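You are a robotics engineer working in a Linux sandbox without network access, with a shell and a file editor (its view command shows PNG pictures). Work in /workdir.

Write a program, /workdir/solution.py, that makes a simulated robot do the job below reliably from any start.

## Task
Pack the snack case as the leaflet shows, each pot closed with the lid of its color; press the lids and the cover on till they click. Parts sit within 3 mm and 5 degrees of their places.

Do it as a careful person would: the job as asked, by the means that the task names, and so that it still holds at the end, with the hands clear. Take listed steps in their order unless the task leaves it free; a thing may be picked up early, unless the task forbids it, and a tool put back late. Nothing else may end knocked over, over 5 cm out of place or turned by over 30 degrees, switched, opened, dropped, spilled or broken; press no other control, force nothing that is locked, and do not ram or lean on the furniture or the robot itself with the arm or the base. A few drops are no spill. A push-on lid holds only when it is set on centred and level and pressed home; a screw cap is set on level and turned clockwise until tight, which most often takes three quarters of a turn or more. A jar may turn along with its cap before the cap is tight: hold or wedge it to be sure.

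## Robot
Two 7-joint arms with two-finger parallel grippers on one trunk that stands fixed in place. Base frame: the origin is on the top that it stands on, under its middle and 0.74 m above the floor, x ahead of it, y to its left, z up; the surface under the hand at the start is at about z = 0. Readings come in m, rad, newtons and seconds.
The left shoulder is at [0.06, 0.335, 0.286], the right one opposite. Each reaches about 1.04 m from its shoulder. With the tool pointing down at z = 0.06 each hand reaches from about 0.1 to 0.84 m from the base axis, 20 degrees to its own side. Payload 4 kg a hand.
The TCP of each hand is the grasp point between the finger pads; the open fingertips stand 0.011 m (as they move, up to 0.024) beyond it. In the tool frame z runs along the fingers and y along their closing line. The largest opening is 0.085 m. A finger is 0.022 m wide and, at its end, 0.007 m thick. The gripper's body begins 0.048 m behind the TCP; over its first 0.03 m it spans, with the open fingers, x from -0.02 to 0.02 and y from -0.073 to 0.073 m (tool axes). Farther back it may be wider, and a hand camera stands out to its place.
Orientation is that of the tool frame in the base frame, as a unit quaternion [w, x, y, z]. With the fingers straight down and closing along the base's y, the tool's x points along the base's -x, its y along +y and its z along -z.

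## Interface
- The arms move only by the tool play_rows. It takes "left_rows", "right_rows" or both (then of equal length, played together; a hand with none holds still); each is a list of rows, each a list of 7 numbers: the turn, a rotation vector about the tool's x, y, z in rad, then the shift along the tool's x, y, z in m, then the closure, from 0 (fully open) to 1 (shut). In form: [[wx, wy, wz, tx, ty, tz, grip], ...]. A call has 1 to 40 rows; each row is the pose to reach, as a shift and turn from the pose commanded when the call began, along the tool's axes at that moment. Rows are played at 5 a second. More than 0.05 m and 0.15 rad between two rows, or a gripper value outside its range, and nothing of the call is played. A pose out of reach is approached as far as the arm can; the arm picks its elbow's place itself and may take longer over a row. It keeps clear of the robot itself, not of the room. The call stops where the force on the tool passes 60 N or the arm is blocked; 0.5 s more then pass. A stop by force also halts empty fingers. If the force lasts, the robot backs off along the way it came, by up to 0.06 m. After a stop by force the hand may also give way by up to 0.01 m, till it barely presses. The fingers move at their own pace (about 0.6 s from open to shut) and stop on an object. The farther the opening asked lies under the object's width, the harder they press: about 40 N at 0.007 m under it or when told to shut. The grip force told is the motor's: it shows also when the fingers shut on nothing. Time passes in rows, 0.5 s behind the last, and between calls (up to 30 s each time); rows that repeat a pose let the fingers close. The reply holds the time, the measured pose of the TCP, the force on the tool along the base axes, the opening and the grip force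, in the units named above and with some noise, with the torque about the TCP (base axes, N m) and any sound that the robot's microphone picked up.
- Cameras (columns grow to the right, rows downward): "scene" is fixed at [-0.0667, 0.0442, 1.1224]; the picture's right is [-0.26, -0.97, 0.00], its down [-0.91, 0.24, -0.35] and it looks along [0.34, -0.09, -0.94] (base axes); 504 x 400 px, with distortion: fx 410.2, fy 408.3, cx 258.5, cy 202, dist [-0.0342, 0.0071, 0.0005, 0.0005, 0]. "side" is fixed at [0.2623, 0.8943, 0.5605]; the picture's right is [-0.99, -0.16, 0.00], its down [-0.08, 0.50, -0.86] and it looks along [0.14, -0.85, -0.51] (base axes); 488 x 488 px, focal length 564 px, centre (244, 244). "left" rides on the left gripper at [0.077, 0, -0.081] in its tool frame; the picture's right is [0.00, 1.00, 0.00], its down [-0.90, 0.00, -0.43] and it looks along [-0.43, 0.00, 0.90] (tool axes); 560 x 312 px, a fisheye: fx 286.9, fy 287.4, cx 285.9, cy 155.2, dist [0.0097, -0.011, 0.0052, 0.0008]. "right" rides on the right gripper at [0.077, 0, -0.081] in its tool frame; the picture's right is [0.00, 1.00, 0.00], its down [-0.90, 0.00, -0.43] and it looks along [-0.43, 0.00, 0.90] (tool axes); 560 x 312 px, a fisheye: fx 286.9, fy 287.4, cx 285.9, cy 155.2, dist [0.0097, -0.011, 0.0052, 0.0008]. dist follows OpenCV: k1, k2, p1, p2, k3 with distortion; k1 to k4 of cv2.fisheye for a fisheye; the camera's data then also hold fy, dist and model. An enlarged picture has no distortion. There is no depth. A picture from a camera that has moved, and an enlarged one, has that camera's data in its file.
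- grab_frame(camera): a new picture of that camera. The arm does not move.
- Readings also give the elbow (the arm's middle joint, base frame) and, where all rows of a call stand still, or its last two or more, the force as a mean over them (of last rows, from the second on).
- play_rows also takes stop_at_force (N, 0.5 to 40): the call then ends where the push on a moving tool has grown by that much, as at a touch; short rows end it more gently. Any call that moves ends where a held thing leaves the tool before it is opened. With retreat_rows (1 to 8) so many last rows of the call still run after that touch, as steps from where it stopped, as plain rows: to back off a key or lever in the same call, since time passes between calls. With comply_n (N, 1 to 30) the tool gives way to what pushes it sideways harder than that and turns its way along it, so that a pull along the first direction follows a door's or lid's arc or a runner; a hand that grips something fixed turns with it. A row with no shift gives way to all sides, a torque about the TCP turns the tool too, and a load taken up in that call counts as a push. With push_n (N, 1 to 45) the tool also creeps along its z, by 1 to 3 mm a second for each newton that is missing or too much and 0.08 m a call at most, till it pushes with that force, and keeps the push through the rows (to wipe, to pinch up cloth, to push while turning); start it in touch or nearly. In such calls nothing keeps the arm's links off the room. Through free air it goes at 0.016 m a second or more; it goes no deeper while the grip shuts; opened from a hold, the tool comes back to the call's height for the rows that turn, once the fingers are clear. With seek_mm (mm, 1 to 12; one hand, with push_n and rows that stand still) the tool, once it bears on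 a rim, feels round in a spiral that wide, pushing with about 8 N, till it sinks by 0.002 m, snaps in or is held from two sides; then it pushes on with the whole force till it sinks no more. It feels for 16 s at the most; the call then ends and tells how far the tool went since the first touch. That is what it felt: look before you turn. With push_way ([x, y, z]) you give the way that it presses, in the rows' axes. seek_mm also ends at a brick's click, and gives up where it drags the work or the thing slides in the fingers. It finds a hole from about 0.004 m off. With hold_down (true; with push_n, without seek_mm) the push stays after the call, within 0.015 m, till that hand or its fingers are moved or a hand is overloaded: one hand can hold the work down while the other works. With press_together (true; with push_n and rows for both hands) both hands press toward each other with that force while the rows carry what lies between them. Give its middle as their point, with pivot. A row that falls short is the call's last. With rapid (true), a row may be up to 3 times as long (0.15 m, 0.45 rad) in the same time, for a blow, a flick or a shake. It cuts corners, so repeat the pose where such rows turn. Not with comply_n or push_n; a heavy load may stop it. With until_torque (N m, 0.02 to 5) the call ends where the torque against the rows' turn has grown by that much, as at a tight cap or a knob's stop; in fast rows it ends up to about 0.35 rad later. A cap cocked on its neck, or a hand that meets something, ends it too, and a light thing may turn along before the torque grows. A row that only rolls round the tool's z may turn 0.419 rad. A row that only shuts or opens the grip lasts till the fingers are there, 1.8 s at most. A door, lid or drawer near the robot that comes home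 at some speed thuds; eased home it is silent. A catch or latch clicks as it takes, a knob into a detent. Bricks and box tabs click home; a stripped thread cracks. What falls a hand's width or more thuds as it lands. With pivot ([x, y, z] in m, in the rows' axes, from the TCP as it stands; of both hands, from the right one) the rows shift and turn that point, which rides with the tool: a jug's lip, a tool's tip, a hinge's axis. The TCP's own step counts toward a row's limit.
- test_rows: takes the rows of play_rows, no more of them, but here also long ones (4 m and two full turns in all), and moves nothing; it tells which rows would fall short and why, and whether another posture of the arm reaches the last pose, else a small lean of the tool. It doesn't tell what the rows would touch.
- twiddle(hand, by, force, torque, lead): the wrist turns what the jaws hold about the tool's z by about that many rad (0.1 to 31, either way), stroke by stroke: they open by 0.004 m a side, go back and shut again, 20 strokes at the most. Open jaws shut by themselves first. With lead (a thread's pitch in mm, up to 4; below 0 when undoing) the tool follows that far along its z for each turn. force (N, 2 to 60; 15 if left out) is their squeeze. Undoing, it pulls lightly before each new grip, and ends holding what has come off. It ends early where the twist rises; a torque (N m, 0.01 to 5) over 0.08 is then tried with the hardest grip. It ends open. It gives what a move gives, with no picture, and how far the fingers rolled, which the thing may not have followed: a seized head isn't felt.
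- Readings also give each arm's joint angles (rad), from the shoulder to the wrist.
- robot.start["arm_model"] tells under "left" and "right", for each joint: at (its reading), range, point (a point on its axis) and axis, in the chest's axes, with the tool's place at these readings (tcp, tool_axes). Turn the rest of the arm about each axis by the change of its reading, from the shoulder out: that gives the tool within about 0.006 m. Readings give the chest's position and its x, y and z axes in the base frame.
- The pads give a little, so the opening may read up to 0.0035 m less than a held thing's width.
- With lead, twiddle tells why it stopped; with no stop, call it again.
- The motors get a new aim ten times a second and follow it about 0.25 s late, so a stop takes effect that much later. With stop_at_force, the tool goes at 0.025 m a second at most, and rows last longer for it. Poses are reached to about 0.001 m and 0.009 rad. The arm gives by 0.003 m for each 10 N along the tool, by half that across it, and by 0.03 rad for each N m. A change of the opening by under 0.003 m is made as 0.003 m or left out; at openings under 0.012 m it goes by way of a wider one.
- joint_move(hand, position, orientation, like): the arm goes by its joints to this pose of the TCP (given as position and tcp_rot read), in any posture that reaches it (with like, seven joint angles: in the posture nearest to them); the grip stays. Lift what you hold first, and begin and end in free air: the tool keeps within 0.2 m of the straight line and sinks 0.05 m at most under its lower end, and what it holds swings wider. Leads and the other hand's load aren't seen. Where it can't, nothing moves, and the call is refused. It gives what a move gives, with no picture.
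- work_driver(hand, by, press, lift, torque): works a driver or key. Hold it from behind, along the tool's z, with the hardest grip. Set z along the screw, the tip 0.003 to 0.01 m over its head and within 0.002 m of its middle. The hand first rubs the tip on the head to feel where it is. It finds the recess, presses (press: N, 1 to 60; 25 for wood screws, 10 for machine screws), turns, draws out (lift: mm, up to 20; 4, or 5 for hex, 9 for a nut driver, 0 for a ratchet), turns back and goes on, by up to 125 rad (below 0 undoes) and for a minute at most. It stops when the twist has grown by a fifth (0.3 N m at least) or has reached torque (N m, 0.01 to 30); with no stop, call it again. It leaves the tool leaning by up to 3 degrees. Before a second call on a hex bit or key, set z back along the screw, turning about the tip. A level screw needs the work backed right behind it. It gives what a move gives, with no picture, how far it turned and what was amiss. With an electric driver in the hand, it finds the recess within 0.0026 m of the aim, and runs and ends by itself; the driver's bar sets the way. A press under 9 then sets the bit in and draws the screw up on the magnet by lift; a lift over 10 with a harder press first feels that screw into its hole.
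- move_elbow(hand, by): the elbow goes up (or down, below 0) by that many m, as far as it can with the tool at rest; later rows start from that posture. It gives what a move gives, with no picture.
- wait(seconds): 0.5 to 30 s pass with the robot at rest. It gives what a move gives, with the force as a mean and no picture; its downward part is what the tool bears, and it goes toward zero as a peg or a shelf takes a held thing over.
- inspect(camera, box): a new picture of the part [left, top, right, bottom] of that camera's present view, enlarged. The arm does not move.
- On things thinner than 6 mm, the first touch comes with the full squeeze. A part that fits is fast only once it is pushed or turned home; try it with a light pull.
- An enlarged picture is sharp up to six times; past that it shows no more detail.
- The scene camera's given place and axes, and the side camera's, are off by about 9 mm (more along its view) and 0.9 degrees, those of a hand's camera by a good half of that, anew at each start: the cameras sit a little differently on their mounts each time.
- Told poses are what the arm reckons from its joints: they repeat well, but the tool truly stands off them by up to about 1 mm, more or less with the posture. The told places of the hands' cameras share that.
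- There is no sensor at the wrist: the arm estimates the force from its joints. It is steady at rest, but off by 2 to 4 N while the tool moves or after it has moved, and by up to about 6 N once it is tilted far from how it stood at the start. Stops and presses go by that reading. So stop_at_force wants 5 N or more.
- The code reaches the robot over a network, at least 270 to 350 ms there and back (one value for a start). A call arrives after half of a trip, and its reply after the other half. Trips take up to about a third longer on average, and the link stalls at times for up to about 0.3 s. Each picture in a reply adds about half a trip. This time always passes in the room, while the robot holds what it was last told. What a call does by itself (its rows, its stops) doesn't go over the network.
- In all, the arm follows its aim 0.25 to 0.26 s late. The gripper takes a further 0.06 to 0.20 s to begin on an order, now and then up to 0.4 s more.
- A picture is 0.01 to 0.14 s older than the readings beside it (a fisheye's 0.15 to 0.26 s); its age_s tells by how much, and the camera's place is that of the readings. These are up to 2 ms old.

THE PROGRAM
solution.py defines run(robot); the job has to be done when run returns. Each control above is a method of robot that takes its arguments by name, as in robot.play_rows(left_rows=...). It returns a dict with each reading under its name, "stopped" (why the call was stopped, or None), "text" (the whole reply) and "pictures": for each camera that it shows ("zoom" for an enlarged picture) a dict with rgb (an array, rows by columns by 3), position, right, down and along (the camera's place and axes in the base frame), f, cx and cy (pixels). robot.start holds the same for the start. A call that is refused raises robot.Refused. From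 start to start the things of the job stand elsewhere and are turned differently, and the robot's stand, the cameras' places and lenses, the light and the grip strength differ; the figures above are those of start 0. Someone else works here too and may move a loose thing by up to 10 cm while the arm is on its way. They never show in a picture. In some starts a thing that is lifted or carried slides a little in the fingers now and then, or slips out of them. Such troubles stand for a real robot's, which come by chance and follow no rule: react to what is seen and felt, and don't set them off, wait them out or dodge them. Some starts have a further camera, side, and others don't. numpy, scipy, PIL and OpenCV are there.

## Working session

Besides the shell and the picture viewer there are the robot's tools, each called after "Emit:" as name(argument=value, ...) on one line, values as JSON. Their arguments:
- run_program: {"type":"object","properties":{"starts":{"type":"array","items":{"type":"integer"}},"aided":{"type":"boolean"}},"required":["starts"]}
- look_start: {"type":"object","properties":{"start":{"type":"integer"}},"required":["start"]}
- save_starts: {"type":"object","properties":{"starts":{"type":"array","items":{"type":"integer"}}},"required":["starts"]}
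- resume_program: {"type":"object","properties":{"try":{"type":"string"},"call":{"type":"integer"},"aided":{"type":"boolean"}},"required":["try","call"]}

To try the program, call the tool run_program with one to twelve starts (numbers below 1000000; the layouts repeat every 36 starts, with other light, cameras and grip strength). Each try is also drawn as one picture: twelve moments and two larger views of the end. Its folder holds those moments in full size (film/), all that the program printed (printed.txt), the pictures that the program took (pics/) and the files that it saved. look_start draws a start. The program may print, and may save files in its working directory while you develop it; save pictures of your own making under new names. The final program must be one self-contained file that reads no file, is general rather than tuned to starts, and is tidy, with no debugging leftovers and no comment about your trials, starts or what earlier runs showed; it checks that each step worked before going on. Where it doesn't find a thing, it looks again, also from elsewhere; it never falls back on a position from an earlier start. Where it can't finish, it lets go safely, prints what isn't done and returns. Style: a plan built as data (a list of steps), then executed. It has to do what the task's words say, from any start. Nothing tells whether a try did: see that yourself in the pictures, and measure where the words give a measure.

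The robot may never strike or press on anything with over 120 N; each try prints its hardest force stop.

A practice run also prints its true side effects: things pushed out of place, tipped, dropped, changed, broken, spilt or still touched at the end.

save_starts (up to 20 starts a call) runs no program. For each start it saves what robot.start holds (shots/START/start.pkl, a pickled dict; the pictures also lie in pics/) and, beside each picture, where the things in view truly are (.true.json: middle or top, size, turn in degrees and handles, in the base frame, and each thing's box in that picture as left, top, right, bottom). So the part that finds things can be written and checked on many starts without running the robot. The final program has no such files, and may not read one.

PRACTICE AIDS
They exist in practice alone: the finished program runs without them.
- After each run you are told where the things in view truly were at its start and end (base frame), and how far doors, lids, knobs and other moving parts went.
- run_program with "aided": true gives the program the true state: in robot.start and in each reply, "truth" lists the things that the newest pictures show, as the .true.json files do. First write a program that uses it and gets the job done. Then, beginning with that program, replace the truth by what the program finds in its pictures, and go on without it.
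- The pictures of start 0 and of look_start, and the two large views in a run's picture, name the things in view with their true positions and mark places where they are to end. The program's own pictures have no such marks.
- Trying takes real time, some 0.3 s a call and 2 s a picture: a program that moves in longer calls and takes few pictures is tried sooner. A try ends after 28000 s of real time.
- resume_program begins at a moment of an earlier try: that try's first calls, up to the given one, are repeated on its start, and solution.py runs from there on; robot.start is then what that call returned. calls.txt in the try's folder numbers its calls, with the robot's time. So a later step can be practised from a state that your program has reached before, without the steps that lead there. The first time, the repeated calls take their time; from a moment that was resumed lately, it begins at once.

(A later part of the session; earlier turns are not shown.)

```bash
cd /workdir && ls -la . src dev runs && cat src/a_base.py
```

```text
.:
total 68
drwxr-xr-x  9 agent agent  4096 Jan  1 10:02 .
drwxr-xr-x 22 root  root   4096 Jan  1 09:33 ..
drwxr-xr-x  2 agent agent  4096 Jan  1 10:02 __pycache__
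drwxr-xr-x  3 agent agent  4096 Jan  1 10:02 dev
drwxr-xr-x  2 agent agent  4096 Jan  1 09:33 pics
drwxr-xr-x  8 agent agent  4096 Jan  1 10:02 runs
drwxr-xr-x 38 agent agent  4096 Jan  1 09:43 shots
-rw-r--r--  1 agent agent 29003 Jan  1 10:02 solution.py
drwxr-xr-x  2 agent agent  4096 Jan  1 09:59 src
drwxr-xr-x  3 agent agent  4096 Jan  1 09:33 start0

dev:
total 92
drwxr-xr-x 3 agent agent 4096 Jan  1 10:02 .
drwxr-xr-x 9 agent agent 4096 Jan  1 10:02 ..
-rw-r--r-- 1 agent agent 5212 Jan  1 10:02 aid1.py
-rw-r--r-- 1 agent agent  532 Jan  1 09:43 dump.py
-rw-r--r-- 1 agent agent 1110 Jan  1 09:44 e1.py
-rw-r--r-- 1 agent agent 1279 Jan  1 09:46 e2.py
-rw-r--r-- 1 agent agent 1170 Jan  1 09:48 e3.py
-rw-r--r-- 1 agent agent 1807 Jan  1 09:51 e4.py
-rw-r--r-- 1 agent agent 1435 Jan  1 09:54 e5.py
-rw-r--r-- 1 agent agent  914 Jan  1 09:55 grip.py
-rw-r--r-- 1 agent agent 1605 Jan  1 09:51 lay.py
-rw-r--r-- 1 agent agent 1049 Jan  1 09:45 leaf.py
-rw-r--r-- 1 agent agent 2117 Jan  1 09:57 m2.py
-rwxr-xr-x 1 agent agent   63 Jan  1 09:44 mk.sh
-rwxr-xr-x 1 agent agent   83 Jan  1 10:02 mk2.sh
-rw-r--r-- 1 agent agent 4483 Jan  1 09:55 mlib.py
-rw-r--r-- 1 agent agent  867 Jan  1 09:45 mont.py
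-rw-r--r-- 1 agent agent  890 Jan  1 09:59 t_plan.py
-rw-r--r-- 1 agent agent  588 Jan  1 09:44 truth.py
-rw-r--r-- 1 agent agent  814 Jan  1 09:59 tw.py
drwxr-xr-x 2 agent agent 4096 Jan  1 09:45 view

runs:
total 32
drwxr-xr-x 8 agent agent 4096 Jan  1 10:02 .
drwxr-xr-x 9 agent agent 4096 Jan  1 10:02 ..
drwxr-xr-x 4 agent agent 4096 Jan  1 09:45 003_start0
drwxr-xr-x 4 agent agent 4096 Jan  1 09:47 004_start0
drwxr-xr-x 4 agent agent 4096 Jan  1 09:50 005_start0
drwxr-xr-x 4 agent agent 4096 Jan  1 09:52 006_start0
drwxr-xr-x 4 agent agent 4096 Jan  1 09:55 007_start0
drwxr-xr-x 4 agent agent 4096 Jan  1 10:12 008_start0

src:
total 40
drwxr-xr-x 2 agent agent  4096 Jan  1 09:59 .
drwxr-xr-x 9 agent agent  4096 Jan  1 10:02 ..
-rw-r--r-- 1 agent agent  5120 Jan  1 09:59 a_base.py
-rw-r--r-- 1 agent agent 13291 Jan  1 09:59 c_arm.py
-rw-r--r-- 1 agent agent  4566 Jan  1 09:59 d_grasp.py
"""Pack the snack case as its leaflet shows.

The plan is a list of steps.  For each step a part is found by its colours, measured
by fitting its outline in the hand cameras, gripped, measured again in the fingers,
set into its seat by feel, and checked in a last picture.

Poses are 4 x 4 matrices in the base frame.  A thing's origin is the middle of its
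underside, with x along its long side.  Lengths are in metres, angles in radians.
"""
import itertools
import math
from dataclasses import dataclass, field

import cv2
import numpy as np
from scipy import ndimage
from scipy.spatial.transform import Rotation

# ---------------------------------------------------------------------------------
# The things and the plan
# ---------------------------------------------------------------------------------


@dataclass(frozen=True)
class Thing:
    name: str
    kind: str
    size: tuple
    colour: str


CASE = Thing("snack case", "case", (0.246, 0.166, 0.056), "teal")
TRAY = Thing("white tray", "tray", (0.28, 0.28, 0.012), "white")
LEAFLET = Thing("leaflet", "leaflet", (0.42, 0.193, 0.265), "white")
COVER = Thing("cover", "cover", (0.253, 0.173, 0.030), "teal")
LONG_DIVIDER = Thing("long divider", "divider", (0.238, 0.003, 0.042), "orange")
SHORT_DIVIDERS = [Thing(f"{order} short divider", "divider", (0.158, 0.003, 0.042), "orange")
                  for order in ("first", "second")]
POTS = {colour: Thing(f"{colour} pot", "pot", (0.042, 0.042, 0.036), colour)
        for colour in ("blue", "yellow", "red")}
LIDS = {colour: Thing(f"{colour} lid", "lid", (0.049, 0.049, 0.011), colour) for colour in POTS}
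OAT_BITE = Thing("oat bite pack", "pack", (0.054, 0.030, 0.020), "brown")
CRACKERS = Thing("cracker pack", "pack", (0.046, 0.042, 0.030), "green")
RAISINS = Thing("raisin box", "pack", (0.050, 0.036, 0.022), "purple")
DIVIDERS = [LONG_DIVIDER, *SHORT_DIVIDERS]
SMALL_THINGS = [*POTS.values(), *LIDS.values(), OAT_BITE, CRACKERS, RAISINS]

FLOOR = 0.006        # inside of the case
TRAY_FLOOR = 0.005
RACK_FLOOR = 0.009
CELL = 0.08
LID_SEAT = 0.027     # underside of a closed lid over the underside of its pot
COVER_SEAT = 0.048   # underside of the closed cover over the underside of the case
HANDLE = (0.060, 0.016, 0.018)


@dataclass(frozen=True)
class Step:
    """Put a thing on its support: x runs to the robot's right, y away from the label."""
    thing: Thing
    support: Thing
    seat: tuple
    turn: float = 0.0
    clicks: bool = False


PLAN = [
    Step(LONG_DIVIDER, CASE, (0, 0, FLOOR)),
    Step(SHORT_DIVIDERS[0], CASE, (-CELL / 2, 0, FLOOR), math.pi / 2),
    Step(SHORT_DIVIDERS[1], CASE, (CELL / 2, 0, FLOOR), math.pi / 2),
    Step(POTS["blue"], CASE, (CELL, CELL / 2, FLOOR)),
    Step(POTS["yellow"], CASE, (0, -CELL / 2, FLOOR)),
    Step(POTS["red"], CASE, (-CELL, CELL / 2, FLOOR)),
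    Step(LIDS["blue"], POTS["blue"], (0, 0, LID_SEAT), clicks=True),
    Step(LIDS["yellow"], POTS["yellow"], (0, 0, LID_SEAT), clicks=True),
    Step(LIDS["red"], POTS["red"], (0, 0, LID_SEAT), clicks=True),
    Step(OAT_BITE, CASE, (CELL, -CELL / 2, FLOOR)),
    Step(CRACKERS, CASE, (0, CELL / 2, FLOOR)),
    Step(RAISINS, CASE, (-CELL, -CELL / 2, FLOOR)),
    Step(COVER, CASE, (0, 0, COVER_SEAT), clicks=True),
]


class Setback(Exception):
    """A move or a check went wrong; the step may be tried again."""


# ---------------------------------------------------------------------------------
# Poses
# ---------------------------------------------------------------------------------

UP = np.array([0.0, 0.0, 1.0])


def pose(position=(0, 0, 0), turn=(0, 0, 0)):
    """A pose from a position and a rotation vector."""
    matrix = np.eye(4)
    matrix[:3, :3] = cv2.Rodrigues(np.asarray(turn, float))[0]
    matrix[:3, 3] = position
    return matrix


def upright(position, yaw=0.0):
    return pose(position, (0, 0, yaw))


def tool_pose(position, yaw=0.0, lean=0.0):
    """Fingers down, the camera trailing the heading `yaw`; a lean over 0 raises the camera."""
    return upright(position, yaw) @ pose(turn=(0, math.pi + lean, 0))


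def tool_angles(tool):
    """The yaw and lean of a tool pose."""
    return math.atan2(-tool[0, 1], tool[1, 1]), math.atan2(tool[2, 0], -tool[2, 2])


def shifted(matrix, shift):
    return pose(shift) @ matrix


def inverse(matrix):
    return np.linalg.inv(matrix)


def apply(matrix, points):
    """Points moved by a pose, or by each of a stack of poses."""
    return np.asarray(points) @ np.swapaxes(matrix[..., :3, :3], -1, -2) + matrix[..., None, :3, 3]


def yaw_of(matrix):
    return math.atan2(matrix[1, 0], matrix[0, 0])


def tilt_of(matrix):
    return math.acos(np.clip(matrix[2, 2], -1, 1))


def turn_of(matrix):
    return Rotation.from_matrix(matrix[:3, :3]).as_rotvec()


def wrap(angle, period=2 * math.pi):
    return (angle + period / 2) % period - period / 2


def distance(one, other):
    """The level distance between two poses."""
    return float(np.linalg.norm(one[:2, 3] - other[:2, 3]))


def unit(vectors):
    return vectors / np.maximum(np.linalg.norm(vectors, axis=-1, keepdims=True), 1e-12)
```

```bash
cd /workdir && cat src/c_arm.py
```

```text
# ---------------------------------------------------------------------------------
# Clearance and reach
# ---------------------------------------------------------------------------------

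FULL_OPENING = 0.085
PAD_HALF_WIDTH = 0.011
UPPER_ARM, FOREARM, WRIST_TO_TCP = 0.4208, 0.3143, 0.3095
SHOULDERS = {"left": np.array([0.06, 0.335, 0.286]), "right": np.array([0.06, -0.335, 0.286])}


def prism(x=0.0, y=0.0, half=(0.0, 0.0), radius=0.0, top=0.0, slope=0.0):
    """An upright solid with rounded corners; its top may rise along its y."""
    return [x, y, 0.0, *half, radius, top, slope]


ROBOT_SOLIDS = [
    prism(radius=0.045, top=0.05),
    prism(-0.008, 0, (0.082, 0.020), 0.004, 0.106),
    prism(-0.06, 0, (0.06, 0.0), 0.018, 0.33, 0.0),
    prism(0.06, 0.335, radius=0.048, top=0.35),
    prism(0.06, -0.335, radius=0.048, top=0.35),
]


def solids_of(thing, where):
    """The prisms that a thing fills, in the base frame."""
    half_x, half_y, height = thing.size[0] / 2, thing.size[1] / 2, thing.size[2]
    if thing.kind in ("case", "tray"):
        wall = 0.0015 if thing.kind == "case" else 0.003
        solids = [prism(0, side * (half_y - wall), (half_x, wall), top=height) for side in (-1, 1)]
        solids += [prism(side * (half_x - wall), 0, (wall, half_y), top=height) for side in (-1, 1)]
    elif thing.kind == "leaflet":
        solids = [prism(half=(half_x, half_y), top=height / 2 + 0.004, slope=height / half_y / 2),
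                  prism(0, half_y + 0.5, (2.0, 0.5), top=2.0)]
    elif thing.kind == "cover":
        solids = [prism(half=(half_x, half_y), top=height - HANDLE[2]),
                  prism(half=(HANDLE[0] / 2, HANDLE[1] / 2), top=height)]
    elif thing.kind in ("pot", "lid"):
        solids = [prism(radius=half_x, top=height)]
    else:
        solids = [prism(half=(half_x, half_y), top=height)]
    solids = np.array(solids)
    level = upright(where[:3, 3], yaw_of(where))
    solids[:, :2] = apply(level, solids[:, :3])[:, :2]
    solids[:, 2] = yaw_of(where)
    solids[:, 6] += where[2, 3]
    return solids


def clearance(balls, tools, solids):
    """For each tool pose, the least gap between its balls (x, y, z, radius) and the solids."""
    points = apply(np.asarray(tools), balls[:, :3])
    gaps = np.full(len(points), 1.0)
    low, high = points.min((0, 1)) - 0.08, points.max((0, 1)) + 0.08
    for x, y, yaw, half_x, half_y, radius, top, slope in solids:
        span = math.hypot(half_x, half_y) + radius
        if not (low[0] - span < x < high[0] + span and low[1] - span < y < high[1] + span):
            continue
        dx, dy = points[..., 0] - x, points[..., 1] - y
        along = dx * math.cos(yaw) + dy * math.sin(yaw)
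        across = dy * math.cos(yaw) - dx * math.sin(yaw)
        out_x, out_y = np.abs(along) - half_x, np.abs(across) - half_y
        beside = (np.hypot(np.maximum(out_x, 0), np.maximum(out_y, 0))
                  + np.minimum(np.maximum(out_x, out_y), 0) - radius)
        above = (points[..., 2] - top - slope * across) / math.hypot(1, slope)
        gap = np.maximum(beside, above) if slope else np.where(
            (beside > 0) & (above > 0), np.hypot(beside, above), np.maximum(beside, above))
        gaps = np.minimum(gaps, (gap - balls[:, 3]).min(-1))
    return gaps


def tip_reach(opening):
    """How far the fingertips stand beyond the TCP; they swing on a four-bar linkage."""
    return math.sqrt(0.0575 ** 2 - (0.037 - (FULL_OPENING - opening) / 2) ** 2) - 0.033


def hand_balls(opening):
    """Balls (x, y, z, radius in the tool frame) that trace the outside of a hand."""
    inner, tip = opening / 2, tip_reach(opening)
    finger = [(inner + 0.002, tip - 0.002, 0.009), (inner + 0.005, tip - 0.002, 0.009),
              (inner + 0.005, tip - 0.012, 0.009), (inner + 0.005, tip - 0.024, 0.009),
              (inner + 0.005, tip - 0.035, 0.009), (inner + 0.011, tip - 0.009, 0.005),
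              (inner + 0.011, tip - 0.022, 0.005), (inner + 0.011, tip - 0.035, 0.005)]
    finger += [(inner + out, tip - 0.033 - out / 2, 0.012) for out in np.arange(0.014, 0.03, 0.003)]
    finger += [(y, z, 0.011) for y, z in np.linspace((inner + 0.03, tip - 0.052), (0.066, -0.072), 5)]
    balls = [(along * x, side * y, z, 0.002)
             for y, z, x in finger for side in (-1, 1) for along in (-1, -0.5, 0, 0.5, 1)]
    balls += [(0, side * 0.018, z, 0.022) for side in (-1, 0, 1) for z in (-0.068, -0.085)]
    balls += [(0, 0, -z, 0.044) for z in np.arange(0.125, 0.3, 0.035)] + [(0, 0, -WRIST_TO_TCP, 0.06)]
    balls += [(-0.042, 0, -0.09, 0.022), (-0.042, 0, -0.11, 0.022), (0.078, 0, -0.095, 0.026)]
    balls += [(0.058, y, -0.15, 0.028) for y in (-0.025, 0, 0.025)]
    return np.array(balls)


def load_balls(thing, grip):
    """Balls that trace the underside of a thing held with the pose `grip` in the tool frame."""
    counts = [max(2, round(side / 0.015)) for side in thing.size[:2]]
    grid = itertools.product(*[np.linspace(-side / 2, side / 2, count)
                               for side, count in zip(thing.size, counts)], [0.0])
    points = apply(grip, np.array(list(grid)))
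    return np.c_[points, np.full(len(points), 0.002)]


def posture(hand, tools):
    """The reach to spare, and the twist of the camera from facing the elbow, with the elbow up."""
    tools = np.asarray(tools)
    pointing = tools[:, :3, 2]
    wrist = tools[:, :3, 3] - WRIST_TO_TCP * pointing - SHOULDERS[hand]
    span = np.linalg.norm(wrist, axis=1)
    line = unit(wrist)
    ahead = (UPPER_ARM ** 2 - FOREARM ** 2 + span ** 2) / (2 * span)
    rise = np.sqrt(np.maximum(UPPER_ARM ** 2 - ahead ** 2, 0))
    elbow = ahead[:, None] * line + rise[:, None] * unit(UP - line[:, 2:] * line)
    forearm = unit(wrist - elbow)
    aligned = np.sum(forearm * pointing, axis=1)
    back = unit(aligned[:, None] * pointing - forearm)
    twist = np.arctan2(np.sum(back * tools[:, :3, 1], axis=1), np.sum(back * tools[:, :3, 0], axis=1))
    bend = np.arccos(np.clip(aligned, -1, 1))
    outward = -np.sum(back[:, :2] * unit(wrist[:, :2]), axis=1)
    spare = np.min([span - 0.248, 0.728 - span, np.linalg.norm(wrist[:, :2], axis=1) - 0.12,
                    (bend - 0.25) / 4, (2.0 - bend) / 4, outward / 4], axis=0)
    return spare, twist % (2 * math.pi)


# ---------------------------------------------------------------------------------
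# Moving the arms
# ---------------------------------------------------------------------------------

DEAD_TWIST = 0.12    # the last joint's ends lie this near to a twist of 0 and of a full turn
TRAVEL_GAP = 0.008


class Arm:
    """One arm: its readings, and checked moves of its tool."""

    def __init__(self, robot, hand):
        self.robot, self.hand = robot, hand
        self.reply = robot.start
        self.opening = min(self.width, FULL_OPENING)
        self.load = None
        self.grip = None
        side = 1 if hand == "left" else -1
        self.rest = tool_pose((0.30, side * 0.60, 0.27), side * math.pi / 2)

    def read(self, name):
        return self.reply[f"{self.hand}_{name}"]

    @property
    def tool(self):
        w, x, y, z = self.read("tcp_rot")
        return pose(self.read("position"), Rotation.from_quat([x, y, z, w]).as_rotvec())

    @property
    def width(self):
        return self.read("grip_width")

    @property
    def twist(self):
        """The twist as `posture` has it, on the turn that the last joint is on."""
        joint = self.read("joint angles")[6]
        rough = math.pi - joint if self.hand == "left" else math.pi + joint
        return rough + wrap(posture(self.hand, [self.tool])[1][0] - rough)

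    def rows(self, tools):
        relative = inverse(self.tool) @ np.asarray(tools)
        closure = float(np.clip(1 - self.opening / FULL_OPENING, 0, 1))
        return {f"{self.hand}_rows": [[*turn_of(row).tolist(), *row[:3, 3].tolist(), closure]
                                      for row in relative]}

    def play(self, tools, **options):
        """Play tool poses as rows, 40 to a call; tells whether all of them were played."""
        for first in range(0, len(tools), 40):
            self.reply = self.robot.play_rows(**self.rows(tools[first:first + 40]), **options)
            if self.reply["stopped"] or "out of reach" in self.reply["text"]:
                return False
        return True

    def can_follow(self, path):
        """Ask the robot whether it could follow a path from where it is."""
        rows = paced([self.tool, *path], 0.06, 0.35)
        picks = np.unique(np.linspace(0, len(rows) - 1, 40).round().astype(int))
        try:
            reply = self.robot.test_rows(**self.rows([rows[index] for index in picks]))
        except self.robot.Refused:
            return False
        return "fall short" not in reply["text"]

    def routes(self, start, twist, goal, solids, balls):
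        """Clear paths in reach, the shortest first, each with the twist that it ends on."""
        (yaw, lean), (goal_yaw, goal_lean) = tool_angles(start), tool_angles(goal)
        end_twist = posture(self.hand, [goal])[1][0]
        heading = [math.atan2(*(apply(end, [[0, 0, -WRIST_TO_TCP]])[0] - SHOULDERS[self.hand])[1::-1])
                   for end in (start, goal)]
        rough = end_twist - twist + heading[1] - heading[0]
        turn = rough + wrap(goal_yaw - yaw - rough)
        chord = goal[:3, 3] - start[:3, 3]
        aside = unit(np.cross(chord, UP)) if distance(start, goal) > 0.01 else np.array([1.0, 0, 0])
        top = max(start[2, 3], goal[2, 3])
        shapes = sorted(itertools.product((0, 0.05, 0.11, 0.18), (0, 0.06, -0.06, 0.13, -0.13, 0.22, -0.22)),
                        key=lambda shape: 2 * shape[0] + abs(shape[1]))
        need = min(TRAVEL_GAP, clearance(balls, [start, goal], solids).min() - 0.001)
        least = min(0.0, posture(self.hand, [start])[0][0] - 0.002)
        for (lift, bulge), level in itertools.product(shapes, (False, True)):
            if lift and not level:
                continue
            ends = [end[:3, 3] + level * UP * (top + lift - end[2, 3]) for end in (start, goal)]
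            path = [tool_pose(ends[0] + share * (ends[1] - ends[0]) + aside * bulge * math.sin(math.pi * share),
                              yaw + share * turn, lean + share * (goal_lean - lean))
                    for share in np.linspace(0, 1, 21)] + [goal]
            spare, twists = posture(self.hand, [start, *path])
            twists = np.unwrap(twists)
            twists += twist - twists[0]
            inside = max(math.pi - DEAD_TWIST, abs(twist - math.pi) + 0.1)
            if (spare.min() >= least and np.abs(twists - math.pi).max() <= inside
                    and clearance(balls, path, solids).min() >= need):
                yield path, twists[-1]

    def balls(self):
        balls = hand_balls(max(self.opening, self.width))
        return balls if self.load is None else np.vstack([balls, load_balls(self.load, self.grip)])

    def route(self, goal, solids, then=()):
        """A path to the goal that the robot confirms, with the poses `then` after it; or None."""
        for path, _ in itertools.islice(self.routes(self.tool, self.twist, goal, solids, self.balls()), 4):
            if self.can_follow([*path, *then]):
                return path
        return None

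    def follow(self, path):
        step, turn = (0.045, 0.14) if self.load is None else (0.03, 0.12)
        if not self.play(paced([self.tool, *path], step, turn, eased=True) + [path[-1]]):
            raise Setback(f"the {self.hand} arm was held up on its way")

    def travel(self, goal, solids):
        path = self.route(goal, solids)
        if path is None:
            raise Setback(f"the {self.hand} arm has no clear way")
        self.follow(path)

    def glide(self, goal, step=0.02, **options):
        """Go straight to the goal; tells whether the tool got there."""
        return self.play(paced([self.tool, goal], step, 0.1), **options)

    def settle(self, goal):
        """Take up what the joints left of the way to the goal."""
        for _ in range(3):
            error = inverse(self.tool) @ goal
            if np.linalg.norm(error[:3, 3]) < 0.0003 and np.linalg.norm(turn_of(error)) < 0.003:
                break
            self.play(paced([self.tool, goal], 0.01, 0.05) + [goal])

    def set_opening(self, opening):
        self.opening = opening
        self.play([self.tool] * 2)


def paced(path, step, turn, eased=False):
    """Rows along a path that lie at most `step` and `turn` apart."""
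    path = np.asarray(path)
    turns = Rotation.from_matrix(np.swapaxes(path[:-1, :3, :3], 1, 2) @ path[1:, :3, :3]).as_rotvec()
    shifts = np.diff(path[:, :3, 3], axis=0)
    efforts = np.maximum(np.linalg.norm(shifts, axis=1) / step, np.linalg.norm(turns, axis=1) / turn)
    marks = np.r_[0, np.cumsum(efforts + 1e-9)]
    paces = np.ones(math.ceil(marks[-1]))
    if eased:
        paces = np.r_[0.3, 0.7, paces[1:], 0.7, 0.3]
    rows = []
    for mark in np.cumsum(paces) / paces.sum() * marks[-1]:
        leg = min(np.searchsorted(marks, mark) - 1, len(shifts) - 1)
        share = (mark - marks[leg]) / (marks[leg + 1] - marks[leg])
        rows.append(shifted(path[leg] @ pose(turn=turns[leg] * share), shifts[leg] * share))
    return rows
```

```bash
cd /workdir && cat src/d_grasp.py dev/tw.py dev/aid1.py dev/mk2.sh
```

```text
# ---------------------------------------------------------------------------------
# Choosing a grip
# ---------------------------------------------------------------------------------

HOVER = 0.075        # a hand looks at a thing from this far over its grip
CARRY_HEIGHT = 0.072  # of a carried thing's underside
LEANS = (0.0, 0.17, -0.17, 0.35, -0.35, 0.52, -0.52, 0.65, 0.8)


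@dataclass(frozen=True)
class Style:
    """How a kind of thing is taken."""
    depths: tuple       # heights of the fingertips over its underside, the best first
    gap: float          # open on each side of it
    squeeze: float      # opening asked under its width
    lean_cost: float


STYLES = {
    "divider": Style((0.020,), 0.008, 0.008, 1.0),
    "pot": Style((0.018, 0.022), 0.004, 0.003, 4.0),
    "lid": Style((0.0015,), 0.004, 0.004, 8.0),
    "pack": Style((0.008, 0.010, 0.012, 0.014), 0.004, 0.003, 4.0),
    "cover": Style((0.014,), 0.008, 0.008, 8.0),
}
RELEASE_GAP = 0.002


@dataclass
class Grasp:
    hand: str
    grip: np.ndarray    # the thing's pose in the tool frame
    seat: np.ndarray    # the pose that the thing is to be brought to
    cost: float


def grip_width(thing):
    return HANDLE[1] if thing.kind == "cover" else thing.size[1]


def grip_shapes(thing):
    """The ways to hold a thing: its poses in the tool frame, each with a cost."""
    style, width = STYLES[thing.kind], grip_width(thing)
    yaws = np.arange(24) * math.pi / 12 if thing.kind in ("pot", "lid") else (0, math.pi)
    shifts = {0.0: 0.0}
    if thing.kind == "divider":
        shifts = {shift: 12 * abs(shift) for shift in np.arange(-6, 7) * 0.01}
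    depths = list(style.depths)
    if thing.kind == "pack" and thing.size[2] > 0.025:
        depths = [depth + 0.004 for depth in depths]
    for yaw, lean, shift, (rank, depth) in itertools.product(yaws, LEANS, shifts, enumerate(depths)):
        overlap = thing.size[2] - depth
        low_corner = (math.copysign(PAD_HALF_WIDTH, -lean) if lean else 0, 0, tip_reach(width))
        bite = min(PAD_HALF_WIDTH * math.cos(lean), 0.3 * overlap / max(abs(math.tan(lean)), 1e-9))
        corner_x = math.copysign(bite, lean) if lean else 0
        tool = upright((shift, 0, depth), yaw) @ tool_pose((corner_x, 0, 0), 0, lean) @ pose(-np.array(low_corner))
        yield inverse(tool), style.lean_cost * abs(lean) + 0.5 * (lean < 0) + shifts[shift] + 0.15 * rank


def ease(hand, tools, balls, solids):
    """What it costs a hand to work at these poses; infinite where it cannot."""
    tools = np.asarray(tools)
    spare, twist = posture(hand, tools)
    spare = np.minimum(spare, posture(hand, shifted(tools, UP * HOVER))[0])
    from_end = math.pi - np.abs(twist - math.pi)
    costs = np.full(len(tools), np.inf)
    able = (spare > 0.003) & (from_end > DEAD_TWIST + 0.08)
    if able.any():
        gap = clearance(balls, tools[able], solids)
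        body_gap = clearance(balls, tools[able], ROBOT_SOLIDS)
        cost = (400 * np.maximum(0.004 - gap, 0) + 20 * np.maximum(0.02 - gap, 0)
                + 60 * np.maximum(0.025 - body_gap, 0) + 30 * np.maximum(0.025 - spare[able], 0)
                + np.maximum(0.7 - from_end[able], 0))
        costs[able] = np.where((gap > 0.0005) & (body_gap > 0.003), cost, np.inf)
    return costs


def grasps(thing, where, seats, solids):
    """All ways for either hand to bring a thing to one of the seats, the best first."""
    grips, shape_costs = map(np.array, zip(*grip_shapes(thing)))
    width = grip_width(thing)
    taking, leaving = (hand_balls(width + 2 * gap) for gap in (STYLES[thing.kind].gap, RELEASE_GAP))
    found = []
    for hand in SHOULDERS:
        costs = shape_costs + ease(hand, where @ inverse(grips), taking, solids)
        able = np.flatnonzero(np.isfinite(costs))
        if len(able) == 0:
            continue
        setting = np.array([ease(hand, seat @ inverse(grips[able]), leaving, solids) + cost
                            for seat, cost in seats])
        for index, best, cost in zip(able, setting.argmin(0), setting.min(0)):
            if np.isfinite(cost):
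                found.append(Grasp(hand, grips[index], seats[best][0], costs[index] + cost))
    return sorted(found, key=lambda grasp: grasp.cost)


def equal_seats(thing, seat):
    """The poses that count as a seat, each with a cost."""
    if thing.kind in ("pot", "lid"):
        return [(seat @ upright((0, 0, 0), turn), 0.0) for turn in np.arange(24) * math.pi / 12]
    return [(seat, 0.0), (seat @ upright((0, 0, 0), math.pi), 0.3 * (thing.kind == "pack"))]


TRUE_NAMES={'snack case':CASE,'leaflet':LEAFLET,'snack case cover':COVER,'long divider':LONG_DIVIDER,'raisin box':RAISINS,'mini cracker pack':CRACKERS,'oat bite pack':OAT_BITE}
for _c in POTS: TRUE_NAMES[f'{_c} dip pot']=POTS[_c]; TRUE_NAMES[f'{_c} dip pot lid']=LIDS[_c]
def true_pose(o,th): return upright([*o['centre'][:2],o['centre'][2]-th.size[2]/2],math.radians(o['yaw']))
def true_world(T):
    W={}
    for o in T:
        th=TRUE_NAMES.get(o['name'])
        if o['name']=='white tray' and o['size'][1]<0.3: th=TRAY
        if th: W[th]=true_pose(o,th)
    sh=sorted([o for o in T if o['name']=='short divider'],key=lambda o:-o['centre'][0])
    for th,o in zip(SHORT_DIVIDERS,sh): W[th]=true_pose(o,th)
    if TRAY not in W and POTS['red'] in W: W[TRAY]=shifted(W[POTS['red']],[0,0,-0.005])
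    return W
import json,time
def extra(r):
    ex=[l for l in r['text'].split('\n') if not l.startswith(('left_','right_','chest','t:','left joints allow','right joints allow'))]
    return ' | '.join(e[:150] for e in ex)
class Aid:
    def __init__(s,robot):
        s.robot=robot; s.arms={h:Arm(robot,h) for h in SHOULDERS}; s.W=true_world(robot.start['truth']); s.log=[]
        if LEAFLET not in s.W: s.W[LEAFLET]=upright([0.635,s.W[CASE][1,3],0],-np.pi/2)
        s.f0={}
    def solids(s,*skip): return np.vstack([solids_of(k,v) for k,v in s.W.items() if k not in skip])
    def all(s,*skip): return np.vstack([s.solids(*skip),ROBOT_SOLIDS])
    def show(s,a,tag,goal=None):
        e='' if goal is None else f"err {np.round(1000*(a.tool[:3,3]-goal[:3,3]),1)} {np.round(1000*turn_of(a.tool@inverse(goal)))}"
        print(f"  {a.reply['t']:.0f} {tag} {e} F{a.read('wrist_force')} w{a.width} g{a.read('gripper_force')} {extra(a.reply)}")
    def pic(s,a,tag,P=None,half=None):
        r=s.robot.grab_frame(camera=a.hand); s.log.append(dict(tag=tag,hand=a.hand,tool=a.tool.tolist(),w=a.width,truth=r['truth']))
        if P is not None:
            c=r['pictures'][a.hand]; d=np.array(P)-c['position']; v=np.array([d@c['right'],d@c['down']]); th=math.atan2(np.linalg.norm(v),d@c['along']); uv=unit(v)*th*c['f']+[c['cx'],c['cy']]
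            h=int(min(150,c['f']*math.atan(half/np.linalg.norm(d)))); u=int(np.clip(uv[0],h,560-h)); v=int(np.clip(uv[1],h,312-h))
            z=s.robot.inspect(camera=a.hand,box=[u-h,v-h,u+h,v+h]); s.log.append(dict(tag=tag+' zoom',hand=a.hand,tool=a.tool.tolist(),w=a.width,truth=z['truth']))
        return r['truth']
    def true(s,th,T,near):
        best=None
        for o in T:
            k=TRUE_NAMES.get(o['name'])
            if k is th or (o['name']=='short divider' and th in SHORT_DIVIDERS):
                p=true_pose(o,th)
                if best is None or distance(p,near)<distance(best[0],near): best=(p,o)
        return best
    def rep(s,th,T,exp,tag):
        b=s.true(th,T,exp)
        if b is None: print('   ',tag,'not seen'); return exp
        print('   ',tag,'TRUE-exp',np.round(1000*(b[0][:3,3]-exp[:3,3]),1),'yaw',round(math.degrees(wrap(yaw_of(b[0])-yaw_of(exp),math.pi)),1),'tilt',b[1]['tilt'],b[1]['foot_top_z']); return b[0]
    def park(s,a):
        if distance(a.tool,a.rest)>0.02: a.travel(a.rest,s.all())
    def step(s,st):
        th=st.thing; sty=STYLES[th.kind]; w=grip_width(th); print(th.name)
        skip=(th,) if st.support is CASE else (th,st.support)
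        for attempt in range(3):
            seat=s.W[st.support]@upright(st.seat,st.turn)
            for n,g in enumerate(grasps(th,s.W[th],equal_seats(th,seat),s.solids(*skip))[:30]):
                a=s.arms[g.hand]; s.park(s.arms['left' if g.hand=='right' else 'right'])
                take=s.W[th]@inverse(g.grip); hover=shifted(take,UP*HOVER); a.opening=w+2*sty.gap
                path=a.route(hover,s.all(),[take])
                if path: break
                print('  rejected',g.hand,np.round(tool_angles(take),2),round(g.cost,2))
            else: raise Setback('no grasp')
            print('  grasp',g.hand,np.round(tool_angles(take),2),round(g.cost,2))
            a.follow(path); s.show(a,'hover',hover); a.settle(hover); s.show(a,'settled',hover)
            T=s.pic(a,'hover '+th.name,apply(s.W[th],[[0,0,th.size[2]]])[0],th.size[0]*0.6+0.012)
            now=s.rep(th,T,s.W[th],'at hover')
            if distance(now,s.W[th])<0.003: break
            print('  MOVED'); s.W[th]=now
        a.glide(take,0.01,stop_at_force=8); s.show(a,'down',take)
        a.set_opening(max(0,w-sty.squeeze)); s.show(a,'closed',take)
        grip=inverse(a.tool)@s.W[th]; a.load=th; a.grip=grip; start=s.W.pop(th)
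        a.glide(shifted(a.tool,UP*(CARRY_HEIGHT-start[2,3]))); s.show(a,'lifted')
        put=g.seat@inverse(g.grip); over=shifted(put,UP*(CARRY_HEIGHT-g.seat[2,3]))
        a.travel(over,s.all()); a.settle(over); s.show(a,'over',over); print('   elbow',a.read('elbow'),a.read('joint angles'))
        T=s.pic(a,'held '+th.name,apply(a.tool@grip,[[0,0,th.size[2]/2]])[0],0.06); now=s.rep(th,T,a.tool@grip,'held')
        s.rep(st.support,T,s.W[st.support],'support')
        d=(now[:3,3]-(a.tool@grip)[:3,3]); 
        if np.linalg.norm(d)>0.0015: print('  SLID'); put=shifted(put,-d); a.settle(shifted(over,-d*[1,1,0]))
        a.glide(shifted(put,-UP*0.004),0.005,stop_at_force=6); s.show(a,'touch',put)
        if st.clicks:
            for force in (10,20,30,42):
                a.play([a.tool]*4,push_n=force,push_way=(a.tool[:3,:3].T@-UP).tolist()); s.show(a,f'push {force}',put)
                if 'click' in a.reply['text']: break
        a.load=None; a.set_opening(w+2*RELEASE_GAP+(0.012 if th.kind in('divider','cover') else 0)); s.show(a,'opened',put)
        a.glide(shifted(a.tool,UP*HOVER))
        T=s.pic(a,'done '+th.name,apply(g.seat,[[0,0,th.size[2]]])[0],0.06); s.W[th]=s.rep(th,T,g.seat,'done')
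def run(robot):
    j=Aid(robot); t=time.time()
    try:
        for st in PLAN: j.step(st)
        for a in j.arms.values(): j.park(a)
    except Setback as e: print('SETBACK',e)
    json.dump(j.log,open('log.json','w')); print('real',time.time()-t)
#!/bin/bash
cd /workdir; cat "$@" > solution.py; python3 -m py_compile solution.py
```

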